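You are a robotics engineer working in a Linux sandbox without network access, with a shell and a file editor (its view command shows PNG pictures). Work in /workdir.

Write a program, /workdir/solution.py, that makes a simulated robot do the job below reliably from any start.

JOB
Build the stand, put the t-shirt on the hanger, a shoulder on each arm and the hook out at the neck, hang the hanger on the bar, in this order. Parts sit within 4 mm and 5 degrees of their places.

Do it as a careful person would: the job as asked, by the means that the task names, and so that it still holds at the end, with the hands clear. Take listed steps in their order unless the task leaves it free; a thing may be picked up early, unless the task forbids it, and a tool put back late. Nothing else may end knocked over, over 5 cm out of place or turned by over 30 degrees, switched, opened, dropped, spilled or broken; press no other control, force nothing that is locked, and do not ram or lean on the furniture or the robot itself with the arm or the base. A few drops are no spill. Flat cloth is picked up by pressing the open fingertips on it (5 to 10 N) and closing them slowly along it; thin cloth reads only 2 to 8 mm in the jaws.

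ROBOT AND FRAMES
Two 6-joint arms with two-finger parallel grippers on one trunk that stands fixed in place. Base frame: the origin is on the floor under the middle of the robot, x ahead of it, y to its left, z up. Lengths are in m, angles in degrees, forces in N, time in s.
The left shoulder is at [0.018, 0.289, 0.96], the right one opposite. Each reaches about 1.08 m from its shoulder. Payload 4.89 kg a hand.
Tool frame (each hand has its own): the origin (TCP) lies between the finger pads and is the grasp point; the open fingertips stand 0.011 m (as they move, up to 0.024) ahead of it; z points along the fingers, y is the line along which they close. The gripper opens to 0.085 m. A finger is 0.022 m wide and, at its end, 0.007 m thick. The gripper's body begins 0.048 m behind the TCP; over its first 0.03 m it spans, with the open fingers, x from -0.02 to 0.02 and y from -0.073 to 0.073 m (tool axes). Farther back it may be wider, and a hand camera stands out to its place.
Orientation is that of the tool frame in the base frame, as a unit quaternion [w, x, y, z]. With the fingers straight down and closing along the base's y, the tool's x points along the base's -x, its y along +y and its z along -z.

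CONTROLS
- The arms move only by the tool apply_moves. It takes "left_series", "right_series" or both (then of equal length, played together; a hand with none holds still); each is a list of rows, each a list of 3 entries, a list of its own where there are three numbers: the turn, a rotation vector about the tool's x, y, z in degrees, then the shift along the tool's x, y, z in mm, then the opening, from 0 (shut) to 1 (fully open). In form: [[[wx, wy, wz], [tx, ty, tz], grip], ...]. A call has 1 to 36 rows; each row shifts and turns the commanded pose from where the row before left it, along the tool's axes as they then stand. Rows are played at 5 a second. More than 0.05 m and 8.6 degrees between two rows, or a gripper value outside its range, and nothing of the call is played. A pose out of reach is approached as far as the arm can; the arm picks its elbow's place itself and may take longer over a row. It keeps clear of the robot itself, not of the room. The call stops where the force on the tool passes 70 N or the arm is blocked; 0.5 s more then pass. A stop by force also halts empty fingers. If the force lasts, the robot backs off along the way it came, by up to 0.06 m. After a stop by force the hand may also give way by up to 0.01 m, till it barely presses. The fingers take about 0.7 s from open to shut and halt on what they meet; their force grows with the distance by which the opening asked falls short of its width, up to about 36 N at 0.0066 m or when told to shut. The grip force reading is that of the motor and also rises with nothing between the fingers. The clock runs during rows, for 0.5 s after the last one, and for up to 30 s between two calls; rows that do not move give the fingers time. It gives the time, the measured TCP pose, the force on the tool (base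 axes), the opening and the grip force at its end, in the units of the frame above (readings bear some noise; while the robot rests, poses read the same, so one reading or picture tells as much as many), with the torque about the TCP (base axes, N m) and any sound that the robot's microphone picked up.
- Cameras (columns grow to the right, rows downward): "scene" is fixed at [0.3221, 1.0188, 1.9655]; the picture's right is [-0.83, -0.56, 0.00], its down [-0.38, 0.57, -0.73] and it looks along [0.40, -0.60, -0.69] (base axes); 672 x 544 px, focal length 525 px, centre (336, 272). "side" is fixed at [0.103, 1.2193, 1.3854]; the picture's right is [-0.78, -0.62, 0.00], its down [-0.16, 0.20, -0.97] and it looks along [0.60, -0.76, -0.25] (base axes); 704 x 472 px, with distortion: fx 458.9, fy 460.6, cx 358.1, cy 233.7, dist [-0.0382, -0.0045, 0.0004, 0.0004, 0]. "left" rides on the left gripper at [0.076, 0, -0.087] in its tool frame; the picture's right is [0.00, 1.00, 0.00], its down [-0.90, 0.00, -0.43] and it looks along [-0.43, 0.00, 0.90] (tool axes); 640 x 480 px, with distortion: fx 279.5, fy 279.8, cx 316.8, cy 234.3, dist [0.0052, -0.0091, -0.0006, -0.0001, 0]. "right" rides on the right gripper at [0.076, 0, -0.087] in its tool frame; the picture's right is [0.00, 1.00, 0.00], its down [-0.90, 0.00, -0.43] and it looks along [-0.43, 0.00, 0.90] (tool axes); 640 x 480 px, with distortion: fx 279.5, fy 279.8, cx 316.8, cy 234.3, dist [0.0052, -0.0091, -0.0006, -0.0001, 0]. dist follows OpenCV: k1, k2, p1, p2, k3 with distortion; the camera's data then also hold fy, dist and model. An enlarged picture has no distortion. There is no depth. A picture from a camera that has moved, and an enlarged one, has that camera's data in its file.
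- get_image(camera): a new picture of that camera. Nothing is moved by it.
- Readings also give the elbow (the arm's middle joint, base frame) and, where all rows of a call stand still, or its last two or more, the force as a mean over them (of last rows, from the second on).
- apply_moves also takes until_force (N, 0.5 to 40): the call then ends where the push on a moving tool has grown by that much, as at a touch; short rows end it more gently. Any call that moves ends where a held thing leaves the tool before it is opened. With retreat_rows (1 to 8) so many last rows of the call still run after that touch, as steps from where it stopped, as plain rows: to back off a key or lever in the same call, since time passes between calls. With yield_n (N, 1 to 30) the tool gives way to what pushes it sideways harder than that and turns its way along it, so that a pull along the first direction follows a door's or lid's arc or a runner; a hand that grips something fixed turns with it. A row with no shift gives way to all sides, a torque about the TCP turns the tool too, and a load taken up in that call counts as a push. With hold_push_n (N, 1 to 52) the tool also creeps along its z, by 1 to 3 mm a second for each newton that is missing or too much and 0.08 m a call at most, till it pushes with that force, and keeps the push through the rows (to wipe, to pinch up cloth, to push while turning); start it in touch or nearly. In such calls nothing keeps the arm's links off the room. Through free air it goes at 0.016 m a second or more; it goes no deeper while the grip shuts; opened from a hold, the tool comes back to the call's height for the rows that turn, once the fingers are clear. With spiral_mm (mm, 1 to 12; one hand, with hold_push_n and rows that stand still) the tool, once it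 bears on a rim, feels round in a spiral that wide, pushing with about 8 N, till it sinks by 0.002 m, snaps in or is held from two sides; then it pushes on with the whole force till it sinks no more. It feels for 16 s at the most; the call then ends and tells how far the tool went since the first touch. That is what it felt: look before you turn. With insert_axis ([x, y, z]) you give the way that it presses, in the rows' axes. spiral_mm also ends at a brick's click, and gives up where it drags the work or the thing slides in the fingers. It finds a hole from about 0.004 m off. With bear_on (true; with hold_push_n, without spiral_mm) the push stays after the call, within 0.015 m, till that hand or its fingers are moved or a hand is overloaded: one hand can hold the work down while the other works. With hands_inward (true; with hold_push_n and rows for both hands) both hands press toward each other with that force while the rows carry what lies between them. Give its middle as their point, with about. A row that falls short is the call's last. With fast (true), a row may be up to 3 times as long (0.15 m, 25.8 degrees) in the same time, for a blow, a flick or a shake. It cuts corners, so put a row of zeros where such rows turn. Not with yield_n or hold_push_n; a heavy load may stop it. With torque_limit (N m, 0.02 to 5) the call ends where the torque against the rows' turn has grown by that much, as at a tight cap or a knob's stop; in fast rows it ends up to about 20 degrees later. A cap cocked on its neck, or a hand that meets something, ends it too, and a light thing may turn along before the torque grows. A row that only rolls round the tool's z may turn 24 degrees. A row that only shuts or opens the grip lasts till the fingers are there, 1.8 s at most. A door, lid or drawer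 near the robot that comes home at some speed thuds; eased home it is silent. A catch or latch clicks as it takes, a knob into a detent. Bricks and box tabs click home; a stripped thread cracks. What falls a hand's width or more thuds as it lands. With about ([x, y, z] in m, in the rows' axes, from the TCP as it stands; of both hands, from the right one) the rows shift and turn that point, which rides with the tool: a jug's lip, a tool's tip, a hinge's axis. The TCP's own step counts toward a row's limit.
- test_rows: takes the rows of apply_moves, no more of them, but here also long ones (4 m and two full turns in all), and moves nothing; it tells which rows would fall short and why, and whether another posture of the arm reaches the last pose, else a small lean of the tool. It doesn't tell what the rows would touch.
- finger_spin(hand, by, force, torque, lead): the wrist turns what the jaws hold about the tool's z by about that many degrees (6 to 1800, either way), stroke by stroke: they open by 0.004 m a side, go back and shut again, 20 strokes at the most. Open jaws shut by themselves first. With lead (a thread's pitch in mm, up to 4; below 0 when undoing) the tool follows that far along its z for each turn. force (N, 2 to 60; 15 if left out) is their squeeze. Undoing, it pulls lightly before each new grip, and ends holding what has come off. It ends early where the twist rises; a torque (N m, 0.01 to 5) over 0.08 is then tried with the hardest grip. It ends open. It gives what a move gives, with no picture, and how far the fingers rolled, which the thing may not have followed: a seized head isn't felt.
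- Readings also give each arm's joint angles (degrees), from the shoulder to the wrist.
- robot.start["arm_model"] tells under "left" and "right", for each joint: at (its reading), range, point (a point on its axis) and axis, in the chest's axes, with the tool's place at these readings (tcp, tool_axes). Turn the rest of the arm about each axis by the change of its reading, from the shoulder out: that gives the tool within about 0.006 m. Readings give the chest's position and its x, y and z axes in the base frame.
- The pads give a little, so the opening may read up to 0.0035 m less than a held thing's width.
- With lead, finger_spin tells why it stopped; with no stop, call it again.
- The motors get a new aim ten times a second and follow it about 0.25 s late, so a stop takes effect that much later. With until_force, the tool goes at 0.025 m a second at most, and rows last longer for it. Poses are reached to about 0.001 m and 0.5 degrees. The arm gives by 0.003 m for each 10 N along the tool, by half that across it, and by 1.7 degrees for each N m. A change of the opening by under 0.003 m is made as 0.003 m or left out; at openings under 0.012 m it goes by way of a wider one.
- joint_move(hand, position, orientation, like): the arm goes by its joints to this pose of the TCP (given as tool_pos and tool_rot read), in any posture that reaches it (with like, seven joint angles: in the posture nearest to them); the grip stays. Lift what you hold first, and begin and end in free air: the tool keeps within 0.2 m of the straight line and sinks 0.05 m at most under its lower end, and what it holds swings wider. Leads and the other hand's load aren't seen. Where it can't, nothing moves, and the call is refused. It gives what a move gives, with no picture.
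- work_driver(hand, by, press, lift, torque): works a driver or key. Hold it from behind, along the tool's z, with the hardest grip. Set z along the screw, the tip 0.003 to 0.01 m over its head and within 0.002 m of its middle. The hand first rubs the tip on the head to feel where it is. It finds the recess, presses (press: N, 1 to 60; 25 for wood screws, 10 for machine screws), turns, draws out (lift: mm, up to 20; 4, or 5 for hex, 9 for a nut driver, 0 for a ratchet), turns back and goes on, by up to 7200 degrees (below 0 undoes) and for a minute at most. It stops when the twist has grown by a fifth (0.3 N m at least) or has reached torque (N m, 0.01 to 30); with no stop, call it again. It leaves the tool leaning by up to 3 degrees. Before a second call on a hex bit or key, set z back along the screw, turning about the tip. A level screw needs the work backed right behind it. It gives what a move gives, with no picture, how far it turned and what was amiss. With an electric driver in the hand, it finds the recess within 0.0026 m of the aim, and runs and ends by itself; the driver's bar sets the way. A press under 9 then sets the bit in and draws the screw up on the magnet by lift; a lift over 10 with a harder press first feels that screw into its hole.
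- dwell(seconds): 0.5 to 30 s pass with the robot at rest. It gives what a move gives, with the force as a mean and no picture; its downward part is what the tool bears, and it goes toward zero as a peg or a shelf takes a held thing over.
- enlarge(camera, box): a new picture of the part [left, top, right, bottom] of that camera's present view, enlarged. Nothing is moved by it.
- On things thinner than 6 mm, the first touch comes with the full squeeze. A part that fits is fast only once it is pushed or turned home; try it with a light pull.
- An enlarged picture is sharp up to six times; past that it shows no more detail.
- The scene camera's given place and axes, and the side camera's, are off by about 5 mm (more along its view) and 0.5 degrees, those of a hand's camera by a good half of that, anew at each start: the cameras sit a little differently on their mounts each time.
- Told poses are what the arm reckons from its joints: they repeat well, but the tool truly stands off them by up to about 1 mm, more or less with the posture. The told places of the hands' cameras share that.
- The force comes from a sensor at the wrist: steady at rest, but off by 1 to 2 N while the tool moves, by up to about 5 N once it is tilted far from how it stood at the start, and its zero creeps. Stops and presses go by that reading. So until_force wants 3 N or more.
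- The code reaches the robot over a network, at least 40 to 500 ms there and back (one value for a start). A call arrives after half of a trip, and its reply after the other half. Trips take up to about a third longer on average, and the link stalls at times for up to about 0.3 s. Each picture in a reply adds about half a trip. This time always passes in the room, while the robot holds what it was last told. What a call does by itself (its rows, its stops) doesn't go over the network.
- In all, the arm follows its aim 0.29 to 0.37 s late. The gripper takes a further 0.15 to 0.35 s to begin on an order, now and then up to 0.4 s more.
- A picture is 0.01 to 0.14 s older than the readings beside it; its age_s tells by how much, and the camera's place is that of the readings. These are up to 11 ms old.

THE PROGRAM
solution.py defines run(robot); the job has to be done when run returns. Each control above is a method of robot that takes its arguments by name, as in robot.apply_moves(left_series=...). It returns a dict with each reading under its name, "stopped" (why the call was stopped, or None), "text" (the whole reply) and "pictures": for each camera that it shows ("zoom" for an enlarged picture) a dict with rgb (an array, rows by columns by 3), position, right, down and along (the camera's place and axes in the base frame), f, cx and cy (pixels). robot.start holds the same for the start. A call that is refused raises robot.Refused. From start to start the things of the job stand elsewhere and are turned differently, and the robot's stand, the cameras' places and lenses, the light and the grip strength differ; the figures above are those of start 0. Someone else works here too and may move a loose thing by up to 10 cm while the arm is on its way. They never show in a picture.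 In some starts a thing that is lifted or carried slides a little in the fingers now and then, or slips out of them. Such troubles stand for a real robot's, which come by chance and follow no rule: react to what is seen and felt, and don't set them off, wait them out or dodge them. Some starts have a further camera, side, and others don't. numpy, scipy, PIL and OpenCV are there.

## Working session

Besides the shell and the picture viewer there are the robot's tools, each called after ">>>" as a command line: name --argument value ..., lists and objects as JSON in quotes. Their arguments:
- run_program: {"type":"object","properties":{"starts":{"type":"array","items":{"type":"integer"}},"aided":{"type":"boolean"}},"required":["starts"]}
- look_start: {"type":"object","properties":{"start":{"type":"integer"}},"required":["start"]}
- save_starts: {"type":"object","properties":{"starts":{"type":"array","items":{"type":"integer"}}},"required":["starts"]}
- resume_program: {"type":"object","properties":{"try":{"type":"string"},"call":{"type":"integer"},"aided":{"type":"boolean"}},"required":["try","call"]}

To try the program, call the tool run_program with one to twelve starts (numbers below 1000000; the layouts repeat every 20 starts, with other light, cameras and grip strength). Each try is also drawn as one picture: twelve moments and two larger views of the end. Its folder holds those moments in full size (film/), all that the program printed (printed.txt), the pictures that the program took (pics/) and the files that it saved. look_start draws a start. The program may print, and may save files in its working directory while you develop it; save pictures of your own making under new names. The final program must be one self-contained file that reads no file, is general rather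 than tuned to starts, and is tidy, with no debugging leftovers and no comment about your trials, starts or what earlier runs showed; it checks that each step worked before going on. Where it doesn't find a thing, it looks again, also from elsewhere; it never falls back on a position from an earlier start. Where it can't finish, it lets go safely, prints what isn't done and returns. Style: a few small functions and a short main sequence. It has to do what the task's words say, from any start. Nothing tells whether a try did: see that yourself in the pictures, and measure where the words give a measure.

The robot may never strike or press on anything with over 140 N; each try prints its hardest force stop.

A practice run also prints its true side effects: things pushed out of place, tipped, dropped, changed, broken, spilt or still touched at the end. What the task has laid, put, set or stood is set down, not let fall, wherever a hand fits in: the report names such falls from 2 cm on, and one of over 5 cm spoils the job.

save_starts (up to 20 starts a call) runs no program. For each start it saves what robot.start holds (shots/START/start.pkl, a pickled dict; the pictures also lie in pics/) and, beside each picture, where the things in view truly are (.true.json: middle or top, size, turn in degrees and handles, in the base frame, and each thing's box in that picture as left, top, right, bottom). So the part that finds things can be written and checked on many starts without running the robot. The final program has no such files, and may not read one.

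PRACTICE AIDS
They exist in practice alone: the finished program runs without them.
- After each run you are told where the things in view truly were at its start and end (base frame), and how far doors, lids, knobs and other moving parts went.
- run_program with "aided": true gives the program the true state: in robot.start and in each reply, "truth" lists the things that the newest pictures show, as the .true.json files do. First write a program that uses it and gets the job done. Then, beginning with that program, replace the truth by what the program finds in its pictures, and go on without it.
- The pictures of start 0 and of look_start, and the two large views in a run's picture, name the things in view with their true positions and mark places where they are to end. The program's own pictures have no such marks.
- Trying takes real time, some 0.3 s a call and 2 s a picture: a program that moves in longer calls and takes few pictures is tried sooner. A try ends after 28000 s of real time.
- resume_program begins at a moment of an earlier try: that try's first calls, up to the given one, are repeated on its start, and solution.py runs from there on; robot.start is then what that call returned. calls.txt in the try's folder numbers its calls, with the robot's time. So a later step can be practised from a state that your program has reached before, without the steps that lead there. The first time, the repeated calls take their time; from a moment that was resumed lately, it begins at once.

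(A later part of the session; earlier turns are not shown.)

```bash
cd /workdir && cat src/a_core.py exp/rehoist.py exp/full1.py
```

```text
from contextlib import contextmanager, suppress
from itertools import chain as iter_chain, product

import numpy as np
import cv2
from scipy import ndimage
from scipy.spatial.distance import cdist
from scipy.spatial.transform import Rotation

HANDS = ('left', 'right')
OTHER = {'left': 'right', 'right': 'left'}
SIDE = {'left': 1, 'right': -1}
X, Y, Z = np.eye(3)
SPAN = 0.085


class Failed(Exception):
    """A step did not work."""


def unit(v):
    return np.asarray(v, float) / np.linalg.norm(v)


def turn(axis, degrees):
    return Rotation.from_rotvec(unit(axis) * np.radians(degrees)).as_matrix()


def frame(p, R=np.eye(3)):
    T = np.eye(4)
    T[:3, :3], T[:3, 3] = R, p
    return T


def aim(p, along, camera_side):
    """Tool pose at p with the fingers along `along` and the camera toward `camera_side`."""
    z = unit(along)
    y = unit(np.cross(z, camera_side))
    return frame(p, np.column_stack([np.cross(y, z), y, z]))


def tool(p, yaw=0.0, lean=0.0, roll=0.0):
    """Tool pose: fingers down, leaned by `lean` toward the heading `yaw`, rolled about themselves."""
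    return frame(p, turn(Z, yaw) @ turn(Y, 180 - lean) @ turn(Z, roll))


def shifted(T, d):
    return frame(T[:3, 3] + d, T[:3, :3])


def heading(degrees):
    return np.array([np.cos(np.radians(degrees)), np.sin(np.radians(degrees)), 0.0])


def yaw_of(v):
    return float(np.degrees(np.arctan2(v[1], v[0])))


def wrap(degrees, period=360):
    return (degrees + period / 2) % period - period / 2


def angle_between(A, B):
    return float(np.degrees(Rotation.from_matrix(A[:3, :3].T @ B[:3, :3]).magnitude()))


def blend(A, B, s):
    w = Rotation.from_matrix(A[:3, :3].T @ B[:3, :3]).as_rotvec()
    return frame(A[:3, 3] + s * (B[:3, 3] - A[:3, 3]), A[:3, :3] @ Rotation.from_rotvec(w * s).as_matrix())


def steps_between(A, B, step, swing):
    return max(1, int(np.ceil(max(np.linalg.norm(B[:3, 3] - A[:3, 3]) / step, angle_between(A, B) / swing))))


def choose(options, rate, trouble):
    """The first option that rates well, else the best one that is possible at all."""
    best, top = None, 0
    for option in options:
        score = rate(option)
        if score >= 0.7:
            return option
        if score > top:
            best, top = option, score
    if not top:
        raise Failed(trouble)
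    return best


def retry(rig, step, times):
    for attempt in range(times - 1):
        try:
            return step(rig, attempt)
        except Failed as trouble:
            print(f'{trouble}; trying again')
    return step(rig, times - 1)


def rows_of(start, poses, grip):
    rows = []
    for k, T in enumerate(poses):
        D = np.linalg.inv(start) @ T
        rows.append([np.degrees(Rotation.from_matrix(D[:3, :3]).as_rotvec()).tolist(), (D[:3, 3] * 1000).tolist(),
                     float(grip[k] if np.ndim(grip) else grip)])
        start = T
    return rows


class Rig:
    """The robot, its last readings and what it knows of the things round it."""

    def __init__(self, robot):
        self.robot = robot
        self.now = dict(robot.start)
        self.fixed = {}
        self.loose = []
        self.misses = []
        self.snaps = 0
        self.held = dict.fromkeys(HANDS)
        self.sockets = {}
        self.sleeve = self.hanger_rest = None
        self.random = np.random.default_rng(0)
        self.mounts = {h: np.zeros(3) for h in HANDS}
        self.grip = dict.fromkeys(HANDS, 1.0)

    def call(self, name, **args):
        try:
            reply = getattr(self.robot, name)(**args)
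        except self.robot.Refused as refusal:
            raise Failed(f'the robot refused {name}: {refusal}') from None
        self.now.update(reply)
        self.snaps += 'snap' in reply['text']
        return reply

    def pose(self, hand):
        w, x, y, z = self.now[hand + '_tool_rot']
        return frame(self.now[hand + '_tool_pos'], Rotation.from_quat([x, y, z, w]).as_matrix())

    def gap(self, hand):
        return self.now[hand + '_finger_gap']

    def force(self, hand):
        return np.array(self.now[hand + '_force'])

    def torque(self, hand):
        return np.array(self.now[hand + '_torque'])

    def joints(self, hand):
        return np.delete(np.array(self.now[hand + '_joint angles']), 2)

    def play(self, paths, grips=None, **options):
        """Plays equally long lists of poses; returns why it was stopped, or None."""
        self.grip.update(grips or {})
        rows = {h: rows_of(self.pose(h), path, self.grip[h]) for h, path in paths.items()}
        for h in paths:
            self.grip[h] = rows[h][-1][2]
        count = len(next(iter(rows.values())))
        for k in range(0, count, 36):
            reply = self.call('apply_moves', **{h + '_series': r[k:k + 36] for h, r in rows.items()}, **options)
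            if reply['stopped']:
                return reply['stopped']
        return None

    def move(self, step=0.04, swing=8.0, rest=0, grips=None, options=None, **goals):
        """Straight moves through one pose or a list of poses for each hand named."""
        goals = {h: (g if isinstance(g, list) else [g]) for h, g in goals.items()}
        at = {h: self.pose(h) for h in goals}
        paths = {h: [] for h in goals}
        for k in range(len(next(iter(goals.values())))):
            n = max(steps_between(at[h], goals[h][k], step, swing) for h in goals)
            for h in goals:
                paths[h] += [blend(at[h], goals[h][k], (i + 1) / n) for i in range(n)]
                at[h] = goals[h][k]
        for h in goals:
            paths[h] += [at[h]] * rest
        return self.play(paths, grips, **(options or {}))

    def go(self, hand, goal, **args):
        return self.move(**{hand: goal}, **args)

    def jaws(self, hand, opening, rows=3):
        self.play({hand: [self.pose(hand)] * rows}, {hand: opening})
        return self.gap(hand)

    def picture(self, camera, box=None):
        """A picture, with the camera's place corrected and a mask of what the robot doesn't hide."""
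        if box is None:
            pic = self.call('get_image', camera=camera)['pictures'][camera]
        else:
            pic = self.call('enlarge', camera=camera, box=[int(v) for v in box])['pictures']['zoom']
        pic = {key: np.array(value) if isinstance(value, list) else value for key, value in pic.items()}
        balls = [arm_balls(h, self.joints(h), self.gap(h), NOTHING) for h in HANDS if h != camera]
        if camera in HANDS:
            pic['position'] = pic['position'] + self.pose(camera)[:3, :3] @ self.mounts[camera]
            balls.append(carried(self.pose(camera), np.vstack([HAND_BALLS[[2, 5, 6, 7]], finger_balls(self.gap(camera))])))
        return dict(pic, clear=clear_of(pic, np.vstack(balls)))
CAP=42*60; T0=time.time()
def run(robot):
    np.set_printoptions(precision=2)
    rig=Rig(robot)
    for hand in HANDS: calibrate(rig,hand)
    retry(rig,survey,3)
    rig.loose=[p for p in rig.loose if p.kind=='hanger']
    try:
        if layout(rig)%2:
            retry(rig,hoist_sleeve,3); put_sleeve_down(rig)
        else:
            open_neck(rig,0); let_go(rig,'right',[0,-0.08,0.1])
        retry(rig,hoist_sleeve,3)
        note(rig,'RESULT '+str(any(pinch_collar(rig, face_neck(rig), *pinch) for pinch in PINCHES)))
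    except (Failed,Late) as e: note(rig,'!! '+repr(e))
T0=time.time(); CAP=135*60
class Late(Exception): pass
def shirt(rig): return (truth(rig,'t-shirt') or [None])[0]
def tell(rig,m):
    s=shirt(rig); h=truth(rig,'hanger'); extra=''; T=rig.pose('right'); hand='left' if rig.held['left'] else 'right'
    if rig.held[hand]:
        H=held_pose(rig,hand); R=H[:3,:3]
        extra=f" tcp [{mm((T[:3,3]-H[:3,3])@R)}] FL {rig.force('left')@R}"
        if h: extra+=f" hanger [{mm((h[0]['centre']-placed(H,MID['hanger']))@R)}] tilt {h[0]['tilt']} dyaw {wrap(h[0]['yaw']-yaw_of(-R[:,0])):.0f}"
        if s: extra+=f" neckH [{mm((s['neck']-H[:3,3])@R)}] sl {[mm((c-H[:3,3])@R) for c in np.array(s['own_corners'][2:])]}"
    note(rig,f"{m} gaps {rig.gap('left')} {rig.gap('right')} neckR [{s and mm((s['neck']-T[:3,3])@T[:3,:3])}]{extra}")
def snap(rig,name,*cams):
    if 'DRY' in globals(): return print(f'<{name} {rig.now["clock"]:.0f}>',end=' ')
    for c in cams:
        far='side' if 'side' in rig.robot.start['pictures'] else 'scene'
        keep(rig,f"{rig.now['clock']:04.0f}_{name}_{c}",zoom_on(rig,far,rig.pose('right')[:3,3]+[0.03,0.05,-0.15],0.8) if c=='far' else rig.picture(c))
    tell(rig,name)
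def after(name,*cams):
    f=globals()[name]
    def g(rig,*a,**k):
        if time.time()-T0>CAP: raise Late
        r=f(rig,*a,**k)
        if isinstance(r,(bool,np.bool_)): FITS.append(f'-> {r}')
        snap(rig,name,*cams); return r
    globals()[name]=g
for name,*cams in (('build_stand','scene'),('hoist_sleeve',),('pinch_collar','right'),('lay_down','right'),('fetch_hanger',),('square_grip',),('stretch','right','far'),('free_tip',),('thread','far'),
                   ('lift_shirt','far'),('pass_hanger',),('centre_shirt','far'),('put_sleeve_down','far'),('put_hanger_back','far'),('steer',),('true_up','scene'),('hang_up','scene')): after(name,*cams)
_bs=build_stand
def state(rig): note(rig,'state '+' '.join(f"{t['name'].split()[-1]}[{mm(t['centre'])}]y{t.get('yaw',0):.0f}t{t.get('tilt')}" for t in rig.now.get('truth',[]) if t['centre'][2]>1.1 or t['name']=='rail base'))
def build_stand(rig): _bs(rig); state(rig)
_le=lead
def lead(rig,stances,**how):
    r=_le(rig,stances,**how); note(rig,f"  lead {r}/{len(stances)} tension {tension(rig):.1f} gap {rig.gap('right')}"); return r
_si=sleeve_in
def sleeve_in(pics,near):
    rig=RIG[0]; s=shirt(rig)
    for k,q in enumerate(pics): keep(rig,f"{rig.now['clock']:04.0f}_heap{k}",q)
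    tip=_si(pics,near); note(rig,f"sleeve {tip} err [{s and mm(tip-s['corners'][0])}]"); return tip
_li=lip_in; SEEN=[]
def lip_in(pic,spots):
    rig=RIG[0]; keep(rig,f"{rig.now['clock']:04.0f}_neck",pic); s=_li(pic,spots); SEEN.append(s)
    if shirt(rig): N=np.array(shirt(rig)['neck'])-NECK_LEVEL; FITS.append(f'({yaw_of(N):.0f},{np.linalg.norm(N[:2])*1000:.0f},{N[2]*1000:.0f})')
    return s
_fn=find_neck
def find_neck(rig):
    SEEN.clear(); m=_fn(rig); err=''
    if m is not None:
        err=f"az {yaw_of(m-NECK_LEVEL):.0f}"
        if shirt(rig): N=np.array(shirt(rig)['neck']); err+=f" err [{mm((m-N)@turn(Z,yaw_of(N-NECK_LEVEL)+122))}]"
    note(rig,f"neck {err or 'none'} {np.array(SEEN)[:,np.sum(SEEN,0).argmax()].round(2)}"); return m
def changed(name,hand):
    f=globals()[name]
    def g(rig):
        a=rig.held[hand].pose; f(rig); D=np.linalg.inv(a)@rig.held[hand].pose
        tell(rig,f"{name} [{mm(D[:3,3],1)}] {np.degrees(Rotation.from_matrix(D[:3,:3]).as_rotvec()).round(1)}")
    globals()[name]=g
changed('measure_hook','right'); changed('measure_hanger','left')
_no=neck_offset
def neck_offset(pic,H):
    rig=RIG[0]; keep(rig,f"{rig.now['clock']:04.0f}_z",dict(pic,H=H)); s=shirt(rig)
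    r=_no(pic,H); note(rig,f"off {r:.3f} true {s and round((s['neck']-H[:3,3])@H[:3,0],3)} edge {sleeve_edge(pic,H):.3f}"); return r
_mr=measure_rail
def measure_rail(rig):
    B,lean=_mr(rig); D=np.linalg.inv(rail(rig))@B; t=truth(rig,'top bar')
    note(rig,f"rail off {mm(D[0,3],1)} yaw {yaw_of(D[:3,0]):.1f} "+(f"true [{mm((t[0]['centre']-rail(rig)[:3,3])@rail(rig)[:3,:3],1)}] {wrap(t[0]['yaw']-yaw_of(rail(rig)[:3,1]),180):.1f}" if t else '')); return B,lean
_run=run
def run(robot):
    np.set_printoptions(precision=2)
    try: _run(robot)
    except Late: note(RIG[0],'!! LATE')
    state(RIG[0])
```

>>> run_program --starts '[279,280,281,282,283,284,285,286,287,288,289,290]' --aided true

```text
start 279: the program ran to its end; ended at 252 s after 121 calls; force stops 0; side effects: cr top is still touched; picture: runs/044_start279/film.png
truly, at the start (base frame, m): rail base middle [0.939, -0.061, 0.751], turned -91.0 degrees; steel tube middle [0.951, -0.386, 0.746], turned -107.0 degrees; steel tube middle [0.926, -0.466, 0.746], turned -107.0 degrees; tube joiner middle [0.661, -0.293, 0.758], turned -12.0 degrees; side hook middle [0.733, 0.158, 0.731], turned -161.0 degrees; post head middle [0.722, -0.18, 0.756], turned -165.0 degrees; steel tube middle [0.939, -0.426, 0.746], turned -107.0 degrees; steel tube middle [0.914, -0.506, 0.746], turned -107.0 degrees; tube joiner middle [0.736, -0.322, 0.758], turned -112.0 degrees; side hook middle [0.725, 0.093, 0.731], turned -163.0 degrees; post head middle [0.744, -0.087, 0.756], turned -109.0 degrees; top bar middle [0.901, -0.546, 0.746], turned -17.0 degrees; end knob middle [0.614, 0.078, 0.732], turned 86.0 degrees; end knob middle [0.741, -0.034, 0.732], turned 30.0 degrees; t-shirt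 middle [0.729, 0.39, 0.755], its own corners (two of the hem, then the upper outer ends) [[0.696, 0.373, 0.734], [0.662, 0.402, 0.721], [0.707, 0.345, 0.721], [0.642, 0.457, 0.721]], the middle of its top edge [0.771, 0.405, 0.722], 15% lying open; hanger middle [0.985, 0.389, 0.742], turned -86.0 degrees
truly, at the end (base frame, m): rail base middle [0.939, -0.061, 0.751], turned -91.0 degrees; steel tube middle [0.951, -0.386, 0.746], turned -107.0 degrees; steel tube middle [0.926, -0.466, 0.746], turned -107.0 degrees; tube joiner middle [0.661, -0.293, 0.758], turned -12.0 degrees; side hook middle [0.733, 0.158, 0.731], turned -161.0 degrees; post head middle [0.722, -0.18, 0.756], turned -165.0 degrees; steel tube middle [0.939, -0.426, 0.746], turned -107.0 degrees; steel tube middle [0.914, -0.506, 0.746], turned -107.0 degrees; tube joiner middle [0.736, -0.322, 0.758], turned -112.0 degrees; side hook middle [0.725, 0.093, 0.731], turned -163.0 degrees; post head middle [0.744, -0.087, 0.756], turned -109.0 degrees; top bar middle [0.901, -0.546, 0.746], turned -17.0 degrees; end knob middle [0.614, 0.078, 0.732], turned 86.0 degrees; end knob middle [0.741, -0.034, 0.732], turned 30.0 degrees; t-shirt middle [0.592, 0.25, 1.056], its own corners (two of the hem, then the upper outer ends) [[0.601, 0.315, 0.971], [0.579, 0.259, 0.785], [0.641, 0.278, 0.825], [0.591, 0.259, 1.372]], the middle of its top edge [0.633, 0.274, 1.078], 11% lying open; hanger middle [0.985, 0.389, 0.742], turned -86.0 degrees

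start 280: the program ran to its end; ended at 121 s after 64 calls; force stops 0; side effects: none; picture: runs/044_start280/film.png
truly, at the start (base frame, m): rail base middle [0.857, 0.092, 0.751], turned -95.0 degrees; steel tube middle [0.738, -0.258, 0.746], turned -75.0 degrees; steel tube middle [0.761, -0.339, 0.746], turned -75.0 degrees; tube joiner middle [0.641, -0.144, 0.758], turned 121.0 degrees; side hook middle [0.751, 0.409, 0.731], turned 107.0 degrees; post head middle [0.58, 0.334, 0.756], turned -23.0 degrees; steel tube middle [0.75, -0.299, 0.746], turned -75.0 degrees; steel tube middle [0.772, -0.38, 0.746], turned -75.0 degrees; tube joiner middle [0.595, -0.09, 0.758], turned 6.0 degrees; side hook middle [0.598, 0.137, 0.731], turned -121.0 degrees; post head middle [0.575, 0.261, 0.756], turned 61.0 degrees; top bar middle [0.783, -0.42, 0.746], turned 15.0 degrees; end knob middle [0.626, 0.056, 0.732], turned 62.0 degrees; end knob middle [0.639, 0.269, 0.732], turned 76.0 degrees; t-shirt middle [0.629, 0.54, 0.755], its own corners (two of the hem, then the upper outer ends) [[0.596, 0.523, 0.734], [0.562, 0.552, 0.721], [0.607, 0.495, 0.721], [0.542, 0.607, 0.721]], the middle of its top edge [0.671, 0.555, 0.722], 15% lying open; hanger middle [0.955, 0.56, 0.742], turned -83.0 degrees
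truly, at the end (base frame, m): rail base middle [0.857, 0.092, 0.751], turned -95.0 degrees; steel tube middle [0.738, -0.258, 0.746], turned -75.0 degrees; steel tube middle [0.761, -0.339, 0.746], turned -75.0 degrees; tube joiner middle [0.641, -0.144, 0.758], turned 121.0 degrees; side hook middle [0.751, 0.409, 0.731], turned 107.0 degrees; post head middle [0.58, 0.334, 0.756], turned -23.0 degrees; steel tube middle [0.75, -0.299, 0.746], turned -75.0 degrees; steel tube middle [0.772, -0.38, 0.746], turned -75.0 degrees; tube joiner middle [0.595, -0.09, 0.758], turned 6.0 degrees; side hook middle [0.588, 0.193, 0.731], turned 128.0 degrees; post head middle [0.567, 0.262, 0.758], turned 62.0 degrees; top bar middle [0.783, -0.42, 0.746], turned 15.0 degrees; end knob middle [0.599, 0.261, 0.732], turned -154.0 degrees; end knob middle [0.637, 0.27, 0.732], turned 136.0 degrees; t-shirt middle [0.634, 0.24, 0.753], its own corners (two of the hem, then the upper outer ends) [[0.603, 0.264, 0.759], [0.557, 0.242, 0.727], [0.663, 0.271, 0.721], [0.744, 0.282, 0.729]], the middle of its top edge [0.721, 0.14, 0.724], 18% lying open; hanger middle [0.955, 0.56, 0.742], turned -83.0 degrees

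start 281: the program ran to its end; ended at 96 s after 48 calls; force stops 0; side effects: cr top is still touched; picture: runs/044_start281/film.png
truly, at the start (base frame, m): rail base middle [0.846, -0.191, 0.751], turned -90.0 degrees; steel tube middle [0.82, -0.505, 0.746], turned -100.0 degrees; steel tube middle [0.805, -0.588, 0.746], turned -100.0 degrees; tube joiner middle [0.551, -0.188, 0.758], turned -159.0 degrees; side hook middle [0.736, 0.078, 0.731], turned 166.0 degrees; post head middle [0.603, -0.012, 0.756], turned -25.0 degrees; steel tube middle [0.812, -0.547, 0.746], turned -100.0 degrees; steel tube middle [0.797, -0.629, 0.746], turned -100.0 degrees; tube joiner middle [0.631, -0.283, 0.758], turned 46.0 degrees; side hook middle [0.606, -0.069, 0.731], turned -164.0 degrees; post head middle [0.571, -0.258, 0.756], turned 177.0 degrees; top bar middle [0.79, -0.671, 0.746], turned -10.0 degrees; end knob middle [0.754, 0.193, 0.732], turned -142.0 degrees; end knob middle [0.625, -0.143, 0.732], turned 176.0 degrees; t-shirt middle [0.629, 0.29, 0.755], its own corners (two of the hem, then the upper outer ends) [[0.596, 0.273, 0.734], [0.562, 0.302, 0.721], [0.607, 0.245, 0.721], [0.542, 0.357, 0.721]], the middle of its top edge [0.671, 0.305, 0.722], 15% lying open; hanger middle [0.984, 0.307, 0.742], turned -97.0 degrees
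truly, at the end (base frame, m): rail base middle [0.846, -0.191, 0.751], turned -90.0 degrees; steel tube middle [0.82, -0.505, 0.746], turned -100.0 degrees; steel tube middle [0.805, -0.588, 0.746], turned -100.0 degrees; tube joiner middle [0.551, -0.188, 0.758], turned -159.0 degrees; side hook middle [0.736, 0.078, 0.731], turned 166.0 degrees; post head middle [0.603, -0.012, 0.756], turned -25.0 degrees; steel tube middle [0.812, -0.547, 0.746], turned -100.0 degrees; steel tube middle [0.797, -0.629, 0.746], turned -100.0 degrees; tube joiner middle [0.631, -0.283, 0.758], turned 46.0 degrees; side hook middle [0.606, -0.069, 0.731], turned -164.0 degrees; post head middle [0.571, -0.258, 0.756], turned 177.0 degrees; top bar middle [0.79, -0.671, 0.746], turned -10.0 degrees; end knob middle [0.754, 0.193, 0.732], turned -142.0 degrees; end knob middle [0.625, -0.143, 0.732], turned 176.0 degrees; t-shirt middle [0.593, 0.252, 1.069], its own corners (two of the hem, then the upper outer ends) [[0.607, 0.267, 0.988], [0.592, 0.284, 0.806], [0.585, 0.192, 0.84], [0.615, 0.23, 1.361]], the middle of its top edge [0.651, 0.215, 1.077], 11% lying open; hanger middle [0.984, 0.307, 0.742], turned -97.0 degrees

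start 282: the program ran to its end; ended at 204 s after 93 calls; force stops 0; side effects: cr top is still touched; picture: runs/044_start282/film.png
truly, at the start (base frame, m): rail base middle [0.882, -0.073, 0.751], turned -90.0 degrees; steel tube middle [0.805, -0.381, 0.746], turned -87.0 degrees; steel tube middle [0.809, -0.465, 0.746], turned -87.0 degrees; tube joiner middle [0.645, 0.21, 0.758], turned -97.0 degrees; side hook middle [0.748, 0.222, 0.731], turned 15.0 degrees; post head middle [0.697, -0.27, 0.756], turned 82.0 degrees; steel tube middle [0.807, -0.423, 0.746], turned -87.0 degrees; steel tube middle [0.811, -0.507, 0.746], turned -87.0 degrees; tube joiner middle [0.678, -0.11, 0.758], turned -131.0 degrees; side hook middle [0.686, -0.001, 0.731], turned -130.0 degrees; post head middle [0.703, -0.16, 0.756], turned 147.0 degrees; top bar middle [0.814, -0.548, 0.746], turned 3.0 degrees; end knob middle [0.597, 0.116, 0.732], turned -60.0 degrees; end knob middle [0.824, 0.264, 0.732], turned 96.0 degrees; t-shirt middle [0.729, 0.39, 0.755], its own corners (two of the hem, then the upper outer ends) [[0.696, 0.373, 0.734], [0.662, 0.402, 0.721], [0.707, 0.345, 0.721], [0.642, 0.457, 0.721]], the middle of its top edge [0.771, 0.405, 0.722], 15% lying open; hanger middle [1.046, 0.401, 0.742], turned -88.0 degrees
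truly, at the end (base frame, m): rail base middle [0.882, -0.073, 0.751], turned -90.0 degrees; steel tube middle [0.805, -0.381, 0.746], turned -87.0 degrees; steel tube middle [0.809, -0.465, 0.746], turned -87.0 degrees; tube joiner middle [0.61, 0.257, 0.732], turned -151.0 degrees; side hook middle [0.733, 0.282, 0.731], turned -78.0 degrees; post head middle [0.697, -0.27, 0.756], turned 82.0 degrees; steel tube middle [0.807, -0.423, 0.746], turned -87.0 degrees; steel tube middle [0.811, -0.507, 0.746], turned -87.0 degrees; tube joiner middle [0.678, -0.11, 0.758], turned -131.0 degrees; side hook middle [0.686, 0.002, 0.731], turned -117.0 degrees; post head middle [0.703, -0.16, 0.756], turned 147.0 degrees; top bar middle [0.814, -0.548, 0.746], turned 3.0 degrees; end knob middle [0.649, 0.435, 0.732], turned 113.0 degrees; end knob middle [0.819, 0.264, 0.732], turned 166.0 degrees; t-shirt middle [0.593, 0.249, 1.066], its own corners (two of the hem, then the upper outer ends) [[0.63, 0.242, 0.983], [0.654, 0.218, 0.81], [0.567, 0.257, 0.828], [0.578, 0.239, 1.353]], the middle of its top edge [0.638, 0.317, 1.074], 12% lying open; hanger middle [1.046, 0.401, 0.742], turned -88.0 degrees

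start 283: the program ran to its end; ended at 124 s after 60 calls; force stops 0; side effects: cr top is still touched; picture: runs/044_start283/film.png
truly, at the start (base frame, m): rail base middle [0.856, 0.036, 0.751], turned -79.0 degrees; steel tube middle [0.825, -0.268, 0.746], turned -99.0 degrees; steel tube middle [0.812, -0.351, 0.746], turned -99.0 degrees; tube joiner middle [0.606, -0.311, 0.758], turned 42.0 degrees; side hook middle [0.599, 0.352, 0.731], turned 38.0 degrees; post head middle [0.652, -0.025, 0.756], turned 159.0 degrees; steel tube middle [0.819, -0.31, 0.746], turned -99.0 degrees; steel tube middle [0.806, -0.393, 0.746], turned -99.0 degrees; tube joiner middle [0.615, -0.198, 0.758], turned 77.0 degrees; side hook middle [0.618, 0.165, 0.731], turned -11.0 degrees; post head middle [0.595, 0.042, 0.756], turned -31.0 degrees; top bar middle [0.8, -0.434, 0.746], turned -9.0 degrees; end knob middle [0.589, -0.108, 0.732], turned -118.0 degrees; end knob middle [0.762, 0.325, 0.732], turned -164.0 degrees; t-shirt middle [0.679, 0.49, 0.755], its own corners (two of the hem, then the upper outer ends) [[0.646, 0.473, 0.734], [0.612, 0.502, 0.721], [0.657, 0.445, 0.721], [0.592, 0.557, 0.721]], the middle of its top edge [0.721, 0.505, 0.722], 15% lying open; hanger middle [0.987, 0.521, 0.742], turned -107.0 degrees
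truly, at the end (base frame, m): rail base middle [0.856, 0.036, 0.751], turned -79.0 degrees; steel tube middle [0.825, -0.268, 0.746], turned -99.0 degrees; steel tube middle [0.812, -0.351, 0.746], turned -99.0 degrees; tube joiner middle [0.606, -0.311, 0.758], turned 42.0 degrees; side hook middle [0.583, 0.372, 0.731], turned 101.0 degrees; post head middle [0.652, -0.025, 0.756], turned 159.0 degrees; steel tube middle [0.819, -0.31, 0.746], turned -99.0 degrees; steel tube middle [0.806, -0.393, 0.746], turned -99.0 degrees; tube joiner middle [0.615, -0.198, 0.758], turned 77.0 degrees; side hook middle [0.618, 0.165, 0.731], turned -11.0 degrees; post head middle [0.595, 0.042, 0.756], turned -31.0 degrees; top bar middle [0.8, -0.434, 0.746], turned -9.0 degrees; end knob middle [0.589, -0.108, 0.732], turned -118.0 degrees; end knob middle [0.737, 0.368, 0.732], turned -46.0 degrees; t-shirt middle [0.594, 0.253, 1.071], its own corners (two of the hem, then the upper outer ends) [[0.619, 0.261, 0.993], [0.598, 0.291, 0.804], [0.603, 0.196, 0.84], [0.6, 0.251, 1.367]], the middle of its top edge [0.647, 0.215, 1.086], 11% lying open; hanger middle [0.987, 0.521, 0.742], turned -107.0 degrees

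start 284: the program ran to its end; ended at 219 s after 131 calls; force stops 0; side effects: cr top is still touched; picture: runs/044_start284/film.png
truly, at the start (base frame, m): rail base middle [0.903, 0.053, 0.751], turned -89.0 degrees; steel tube middle [0.798, -0.306, 0.746], turned -73.0 degrees; steel tube middle [0.823, -0.387, 0.746], turned -73.0 degrees; tube joiner middle [0.692, 0.142, 0.758], turned -144.0 degrees; side hook middle [0.766, 0.363, 0.731], turned -19.0 degrees; post head middle [0.738, 0.077, 0.756], turned 136.0 degrees; steel tube middle [0.811, -0.346, 0.746], turned -73.0 degrees; steel tube middle [0.835, -0.427, 0.746], turned -73.0 degrees; tube joiner middle [0.628, -0.214, 0.758], turned 175.0 degrees; side hook middle [0.702, 0.224, 0.731], turned -145.0 degrees; post head middle [0.597, 0.065, 0.756], turned -86.0 degrees; top bar middle [0.847, -0.467, 0.746], turned 17.0 degrees; end knob middle [0.613, 0.303, 0.732], turned -159.0 degrees; end knob middle [0.607, 0.23, 0.732], turned 34.0 degrees; t-shirt middle [0.679, 0.49, 0.755], its own corners (two of the hem, then the upper outer ends) [[0.646, 0.473, 0.734], [0.612, 0.502, 0.721], [0.657, 0.445, 0.721], [0.592, 0.557, 0.721]], the middle of its top edge [0.721, 0.505, 0.722], 15% lying open; hanger middle [1.018, 0.514, 0.742], turned -68.0 degrees
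truly, at the end (base frame, m): rail base middle [0.903, 0.053, 0.751], turned -89.0 degrees; steel tube middle [0.798, -0.306, 0.746], turned -73.0 degrees; steel tube middle [0.823, -0.387, 0.746], turned -73.0 degrees; tube joiner middle [0.652, 0.169, 0.732], turned -120.0 degrees; side hook middle [0.766, 0.363, 0.731], turned -19.0 degrees; post head middle [0.702, 0.151, 0.732], turned -96.0 degrees; steel tube middle [0.811, -0.346, 0.746], turned -73.0 degrees; steel tube middle [0.835, -0.427, 0.746], turned -73.0 degrees; tube joiner middle [0.628, -0.214, 0.758], turned 175.0 degrees; side hook middle [0.688, 0.239, 0.731], turned -77.0 degrees; post head middle [0.596, 0.066, 0.756], turned -84.0 degrees; top bar middle [0.847, -0.467, 0.746], turned 17.0 degrees; end knob middle [0.612, 0.308, 0.732], turned 129.0 degrees; end knob middle [0.59, 0.282, 0.732], turned 179.0 degrees; t-shirt middle [0.619, 0.247, 1.077], its own corners (two of the hem, then the upper outer ends) [[0.574, 0.244, 0.993], [0.591, 0.301, 0.816], [0.625, 0.256, 0.84], [0.61, 0.276, 1.365]], the middle of its top edge [0.595, 0.165, 1.099], 11% lying open; hanger middle [1.018, 0.514, 0.742], turned -68.0 degrees

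start 285: the program ran to its end; ended at 172 s after 93 calls; force stops 0; side effects: cr top is still touched; picture: runs/044_start285/film.png
truly, at the start (base frame, m): rail base middle [0.908, -0.017, 0.751], turned -83.0 degrees; steel tube middle [0.872, -0.32, 0.746], turned -98.0 degrees; steel tube middle [0.861, -0.403, 0.746], turned -98.0 degrees; tube joiner middle [0.694, 0.034, 0.758], turned 9.0 degrees; side hook middle [0.615, 0.236, 0.731], turned -180.0 degrees; post head middle [0.614, -0.2, 0.756], turned 49.0 degrees; steel tube middle [0.867, -0.361, 0.746], turned -98.0 degrees; steel tube middle [0.856, -0.444, 0.746], turned -98.0 degrees; tube joiner middle [0.613, -0.261, 0.758], turned -115.0 degrees; side hook middle [0.623, 0.055, 0.731], turned -76.0 degrees; post head middle [0.714, -0.09, 0.756], turned 58.0 degrees; top bar middle [0.85, -0.486, 0.746], turned -8.0 degrees; end knob middle [0.699, -0.149, 0.732], turned -68.0 degrees; end knob middle [0.773, 0.318, 0.732], turned 126.0 degrees; t-shirt middle [0.679, 0.44, 0.755], its own corners (two of the hem, then the upper outer ends) [[0.646, 0.423, 0.734], [0.612, 0.452, 0.721], [0.657, 0.395, 0.721], [0.592, 0.507, 0.721]], the middle of its top edge [0.721, 0.455, 0.722], 15% lying open; hanger middle [0.959, 0.437, 0.742], turned -82.0 degrees
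truly, at the end (base frame, m): rail base middle [0.908, -0.017, 0.751], turned -83.0 degrees; steel tube middle [0.872, -0.32, 0.746], turned -98.0 degrees; steel tube middle [0.861, -0.403, 0.746], turned -98.0 degrees; tube joiner middle [0.694, 0.034, 0.758], turned 9.0 degrees; side hook middle [0.615, 0.236, 0.731], turned -180.0 degrees; post head middle [0.614, -0.2, 0.756], turned 49.0 degrees; steel tube middle [0.867, -0.361, 0.746], turned -98.0 degrees; steel tube middle [0.856, -0.444, 0.746], turned -98.0 degrees; tube joiner middle [0.613, -0.261, 0.758], turned -115.0 degrees; side hook middle [0.623, 0.055, 0.731], turned -76.0 degrees; post head middle [0.714, -0.09, 0.756], turned 58.0 degrees; top bar middle [0.85, -0.486, 0.746], turned -8.0 degrees; end knob middle [0.699, -0.149, 0.732], turned -68.0 degrees; end knob middle [0.609, 0.406, 0.736], turned 80.0 degrees; t-shirt middle [0.613, 0.26, 1.085], its own corners (two of the hem, then the upper outer ends) [[0.592, 0.261, 1.004], [0.645, 0.278, 0.81], [0.574, 0.221, 0.854], [0.611, 0.264, 1.39]], the middle of its top edge [0.624, 0.19, 1.111], 11% lying open; hanger middle [0.959, 0.437, 0.742], turned -82.0 degrees

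start 286: the program ran to its end; ended at 184 s after 93 calls; force stops 0; side effects: cr top is still touched; picture: runs/044_start286/film.png
truly, at the start (base frame, m): rail base middle [0.947, -0.068, 0.751], turned -85.0 degrees; steel tube middle [0.824, -0.35, 0.746], turned -92.0 degrees; steel tube middle [0.82, -0.433, 0.746], turned -92.0 degrees; tube joiner middle [0.763, -0.196, 0.758], turned 134.0 degrees; side hook middle [0.676, 0.257, 0.731], turned -161.0 degrees; post head middle [0.666, -0.204, 0.756], turned 33.0 degrees; steel tube middle [0.822, -0.391, 0.746], turned -92.0 degrees; steel tube middle [0.819, -0.475, 0.746], turned -92.0 degrees; tube joiner middle [0.695, -0.109, 0.758], turned 95.0 degrees; side hook middle [0.73, 0.014, 0.731], turned -164.0 degrees; post head middle [0.61, 0.024, 0.756], turned 55.0 degrees; top bar middle [0.817, -0.517, 0.746], turned -2.0 degrees; end knob middle [0.83, 0.294, 0.732], turned 112.0 degrees; end knob middle [0.679, 0.164, 0.732], turned -95.0 degrees; t-shirt middle [0.729, 0.39, 0.755], its own corners (two of the hem, then the upper outer ends) [[0.696, 0.373, 0.734], [0.662, 0.402, 0.721], [0.707, 0.345, 0.721], [0.642, 0.457, 0.721]], the middle of its top edge [0.771, 0.405, 0.722], 15% lying open; hanger middle [1.007, 0.406, 0.742], turned -90.0 degrees
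truly, at the end (base frame, m): rail base middle [0.947, -0.068, 0.751], turned -85.0 degrees; steel tube middle [0.824, -0.35, 0.746], turned -92.0 degrees; steel tube middle [0.82, -0.433, 0.746], turned -92.0 degrees; tube joiner middle [0.763, -0.196, 0.758], turned 134.0 degrees; side hook middle [0.665, 0.276, 0.731], turned 168.0 degrees; post head middle [0.666, -0.204, 0.756], turned 33.0 degrees; steel tube middle [0.822, -0.391, 0.746], turned -92.0 degrees; steel tube middle [0.819, -0.475, 0.746], turned -92.0 degrees; tube joiner middle [0.695, -0.109, 0.758], turned 95.0 degrees; side hook middle [0.678, 0.221, 0.731], turned 159.0 degrees; post head middle [0.61, 0.024, 0.756], turned 55.0 degrees; top bar middle [0.817, -0.517, 0.746], turned -2.0 degrees; end knob middle [0.788, 0.304, 0.732], turned -163.0 degrees; end knob middle [0.685, 0.238, 0.732], turned -179.0 degrees; t-shirt middle [0.593, 0.248, 1.053], its own corners (two of the hem, then the upper outer ends) [[0.623, 0.219, 0.972], [0.633, 0.233, 0.797], [0.544, 0.247, 0.813], [0.582, 0.228, 1.332]], the middle of its top edge [0.627, 0.34, 1.063], 13% lying open; hanger middle [1.007, 0.406, 0.742], turned -90.0 degrees

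start 287: the program ran to its end; ended at 158 s after 81 calls; force stops 0; side effects: cr top is still touched; picture: runs/044_start287/film.png
truly, at the start (base frame, m): rail base middle [0.906, -0.087, 0.751], turned -91.0 degrees; steel tube middle [0.848, -0.406, 0.746], turned -72.0 degrees; steel tube middle [0.875, -0.486, 0.746], turned -72.0 degrees; tube joiner middle [0.691, -0.111, 0.758], turned 82.0 degrees; side hook middle [0.691, 0.234, 0.731], turned 100.0 degrees; post head middle [0.629, 0.164, 0.756], turned 148.0 degrees; steel tube middle [0.861, -0.446, 0.746], turned -72.0 degrees; steel tube middle [0.888, -0.525, 0.746], turned -72.0 degrees; tube joiner middle [0.634, -0.219, 0.758], turned 113.0 degrees; side hook middle [0.686, 0.077, 0.731], turned -143.0 degrees; post head middle [0.677, 0.006, 0.756], turned 97.0 degrees; top bar middle [0.901, -0.565, 0.746], turned 18.0 degrees; end knob middle [0.826, 0.212, 0.732], turned 62.0 degrees; end knob middle [0.635, -0.288, 0.732], turned -77.0 degrees; t-shirt middle [0.729, 0.39, 0.755], its own corners (two of the hem, then the upper outer ends) [[0.696, 0.373, 0.734], [0.662, 0.402, 0.721], [0.707, 0.345, 0.721], [0.642, 0.457, 0.721]], the middle of its top edge [0.771, 0.405, 0.722], 15% lying open; hanger middle [0.991, 0.378, 0.742], turned -88.0 degrees
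truly, at the end (base frame, m): rail base middle [0.906, -0.087, 0.751], turned -91.0 degrees; steel tube middle [0.848, -0.406, 0.746], turned -72.0 degrees; steel tube middle [0.875, -0.486, 0.746], turned -72.0 degrees; tube joiner middle [0.691, -0.111, 0.758], turned 82.0 degrees; side hook middle [0.688, 0.233, 0.731], turned 112.0 degrees; post head middle [0.629, 0.164, 0.756], turned 148.0 degrees; steel tube middle [0.861, -0.446, 0.746], turned -72.0 degrees; steel tube middle [0.888, -0.525, 0.746], turned -72.0 degrees; tube joiner middle [0.634, -0.219, 0.758], turned 113.0 degrees; side hook middle [0.686, 0.077, 0.731], turned -143.0 degrees; post head middle [0.677, 0.006, 0.756], turned 97.0 degrees; top bar middle [0.901, -0.565, 0.746], turned 18.0 degrees; end knob middle [0.826, 0.212, 0.732], turned 62.0 degrees; end knob middle [0.635, -0.288, 0.732], turned -77.0 degrees; t-shirt middle [0.588, 0.252, 1.085], its own corners (two of the hem, then the upper outer ends) [[0.587, 0.243, 1.004], [0.565, 0.211, 0.822], [0.578, 0.282, 0.847], [0.602, 0.265, 1.377]], the middle of its top edge [0.628, 0.267, 1.089], 10% lying open; hanger middle [0.991, 0.378, 0.742], turned -88.0 degrees

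start 288: the program ran to its end; ended at 198 s after 117 calls; force stops 0; side effects: cr top is still touched; picture: runs/044_start288/film.png
truly, at the start (base frame, m): rail base middle [0.899, -0.039, 0.751], turned -92.0 degrees; steel tube middle [0.849, -0.319, 0.746], turned -97.0 degrees; steel tube middle [0.839, -0.402, 0.746], turned -97.0 degrees; tube joiner middle [0.58, -0.116, 0.758], turned -146.0 degrees; side hook middle [0.777, 0.262, 0.731], turned 169.0 degrees; post head middle [0.672, -0.109, 0.756], turned -125.0 degrees; steel tube middle [0.844, -0.361, 0.746], turned -97.0 degrees; steel tube middle [0.834, -0.444, 0.746], turned -97.0 degrees; tube joiner middle [0.592, -0.259, 0.758], turned 116.0 degrees; side hook middle [0.665, 0.106, 0.731], turned -63.0 degrees; post head middle [0.643, -0.234, 0.756], turned -7.0 degrees; top bar middle [0.829, -0.486, 0.746], turned -7.0 degrees; end knob middle [0.785, 0.353, 0.732], turned 167.0 degrees; end knob middle [0.674, 0.238, 0.732], turned -50.0 degrees; t-shirt middle [0.679, 0.44, 0.755], its own corners (two of the hem, then the upper outer ends) [[0.646, 0.423, 0.734], [0.612, 0.452, 0.721], [0.657, 0.395, 0.721], [0.592, 0.507, 0.721]], the middle of its top edge [0.721, 0.455, 0.722], 15% lying open; hanger middle [0.974, 0.439, 0.742], turned -93.0 degrees
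truly, at the end (base frame, m): rail base middle [0.899, -0.039, 0.751], turned -92.0 degrees; steel tube middle [0.849, -0.319, 0.746], turned -97.0 degrees; steel tube middle [0.839, -0.402, 0.746], turned -97.0 degrees; tube joiner middle [0.58, -0.116, 0.758], turned -146.0 degrees; side hook middle [0.793, 0.245, 0.731], turned -79.0 degrees; post head middle [0.672, -0.109, 0.756], turned -125.0 degrees; steel tube middle [0.844, -0.361, 0.746], turned -97.0 degrees; steel tube middle [0.834, -0.444, 0.746], turned -97.0 degrees; tube joiner middle [0.592, -0.259, 0.758], turned 116.0 degrees; side hook middle [0.632, 0.312, 0.731], turned -87.0 degrees; post head middle [0.643, -0.234, 0.756], turned -7.0 degrees; top bar middle [0.829, -0.486, 0.746], turned -7.0 degrees; end knob middle [0.787, 0.376, 0.732], turned 86.0 degrees; end knob middle [0.651, 0.283, 0.732], turned -174.0 degrees; t-shirt middle [0.615, 0.254, 1.082], its own corners (two of the hem, then the upper outer ends) [[0.559, 0.271, 1.002], [0.561, 0.299, 0.816], [0.611, 0.242, 0.842], [0.609, 0.274, 1.366]], the middle of its top edge [0.64, 0.188, 1.091], 11% lying open; hanger middle [0.974, 0.439, 0.742], turned -93.0 degrees

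start 289: the program ran to its end; ended at 128 s after 62 calls; force stops 0; side effects: cr top is still touched; picture: runs/044_start289/film.png
truly, at the start (base frame, m): rail base middle [0.915, -0.058, 0.751], turned -87.0 degrees; steel tube middle [0.836, -0.399, 0.746], turned -99.0 degrees; steel tube middle [0.822, -0.482, 0.746], turned -99.0 degrees; tube joiner middle [0.628, -0.267, 0.758], turned -98.0 degrees; side hook middle [0.639, 0.267, 0.731], turned -156.0 degrees; post head middle [0.633, 0.117, 0.756], turned -66.0 degrees; steel tube middle [0.829, -0.441, 0.746], turned -99.0 degrees; steel tube middle [0.816, -0.524, 0.746], turned -99.0 degrees; tube joiner middle [0.624, -0.132, 0.758], turned -156.0 degrees; side hook middle [0.717, 0.074, 0.731], turned 11.0 degrees; post head middle [0.615, -0.041, 0.756], turned -31.0 degrees; top bar middle [0.809, -0.565, 0.746], turned -9.0 degrees; end knob middle [0.694, -0.057, 0.732], turned -77.0 degrees; end knob middle [0.699, -0.193, 0.732], turned 98.0 degrees; t-shirt middle [0.729, 0.39, 0.755], its own corners (two of the hem, then the upper outer ends) [[0.696, 0.373, 0.734], [0.662, 0.402, 0.721], [0.707, 0.345, 0.721], [0.642, 0.457, 0.721]], the middle of its top edge [0.771, 0.405, 0.722], 15% lying open; hanger middle [0.994, 0.387, 0.742], turned -105.0 degrees
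truly, at the end (base frame, m): rail base middle [0.915, -0.058, 0.751], turned -87.0 degrees; steel tube middle [0.836, -0.399, 0.746], turned -99.0 degrees; steel tube middle [0.822, -0.482, 0.746], turned -99.0 degrees; tube joiner middle [0.628, -0.267, 0.758], turned -98.0 degrees; side hook middle [0.639, 0.267, 0.731], turned -156.0 degrees; post head middle [0.633, 0.117, 0.756], turned -66.0 degrees; steel tube middle [0.829, -0.441, 0.746], turned -99.0 degrees; steel tube middle [0.816, -0.524, 0.746], turned -99.0 degrees; tube joiner middle [0.624, -0.132, 0.758], turned -156.0 degrees; side hook middle [0.717, 0.074, 0.731], turned 11.0 degrees; post head middle [0.615, -0.041, 0.756], turned -31.0 degrees; top bar middle [0.809, -0.565, 0.746], turned -9.0 degrees; end knob middle [0.694, -0.057, 0.732], turned -77.0 degrees; end knob middle [0.699, -0.193, 0.732], turned 98.0 degrees; t-shirt middle [0.623, 0.252, 1.093], its own corners (two of the hem, then the upper outer ends) [[0.655, 0.271, 1.012], [0.639, 0.278, 0.829], [0.603, 0.211, 0.861], [0.629, 0.238, 1.378]], the middle of its top edge [0.64, 0.212, 1.094], 10% lying open; hanger middle [0.994, 0.387, 0.742], turned -105.0 degrees

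start 290: the program ran to its end; ended at 128 s after 67 calls; force stops 0; side effects: cr top is still touched; picture: runs/044_start290/film.png
truly, at the start (base frame, m): rail base middle [0.913, -0.038, 0.751], turned -94.0 degrees; steel tube middle [0.789, -0.389, 0.746], turned -86.0 degrees; steel tube middle [0.796, -0.473, 0.746], turned -86.0 degrees; tube joiner middle [0.566, -0.222, 0.758], turned -100.0 degrees; side hook middle [0.654, 0.189, 0.731], turned 110.0 degrees; post head middle [0.604, -0.005, 0.756], turned -42.0 degrees; steel tube middle [0.792, -0.431, 0.746], turned -86.0 degrees; steel tube middle [0.799, -0.515, 0.746], turned -86.0 degrees; tube joiner middle [0.672, -0.149, 0.758], turned 15.0 degrees; side hook middle [0.722, 0.036, 0.731], turned -66.0 degrees; post head middle [0.649, -0.308, 0.756], turned 75.0 degrees; top bar middle [0.802, -0.556, 0.746], turned 4.0 degrees; end knob middle [0.735, 0.206, 0.732], turned 78.0 degrees; end knob middle [0.621, 0.059, 0.732], turned -176.0 degrees; t-shirt middle [0.679, 0.39, 0.755], its own corners (two of the hem, then the upper outer ends) [[0.646, 0.373, 0.734], [0.612, 0.402, 0.721], [0.657, 0.345, 0.721], [0.592, 0.457, 0.721]], the middle of its top edge [0.721, 0.405, 0.722], 15% lying open; hanger middle [0.997, 0.413, 0.742], turned -96.0 degrees
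truly, at the end (base frame, m): rail base middle [0.913, -0.038, 0.751], turned -94.0 degrees; steel tube middle [0.789, -0.389, 0.746], turned -86.0 degrees; steel tube middle [0.796, -0.473, 0.746], turned -86.0 degrees; tube joiner middle [0.566, -0.222, 0.758], turned -100.0 degrees; side hook middle [0.653, 0.201, 0.731], turned 108.0 degrees; post head middle [0.604, -0.005, 0.756], turned -42.0 degrees; steel tube middle [0.792, -0.431, 0.746], turned -86.0 degrees; steel tube middle [0.799, -0.515, 0.746], turned -86.0 degrees; tube joiner middle [0.672, -0.149, 0.758], turned 15.0 degrees; side hook middle [0.713, 0.09, 0.731], turned -82.0 degrees; post head middle [0.649, -0.308, 0.756], turned 75.0 degrees; top bar middle [0.802, -0.556, 0.746], turned 4.0 degrees; end knob middle [0.632, 0.276, 0.732], turned 151.0 degrees; end knob middle [0.557, 0.253, 0.732], turned -168.0 degrees; t-shirt middle [0.603, 0.261, 1.063], its own corners (two of the hem, then the upper outer ends) [[0.664, 0.208, 0.981], [0.591, 0.186, 0.794], [0.574, 0.273, 0.824], [0.582, 0.26, 1.365]], the middle of its top edge [0.688, 0.301, 1.082], 11% lying open; hanger middle [0.997, 0.413, 0.742], turned -96.0 degrees
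```

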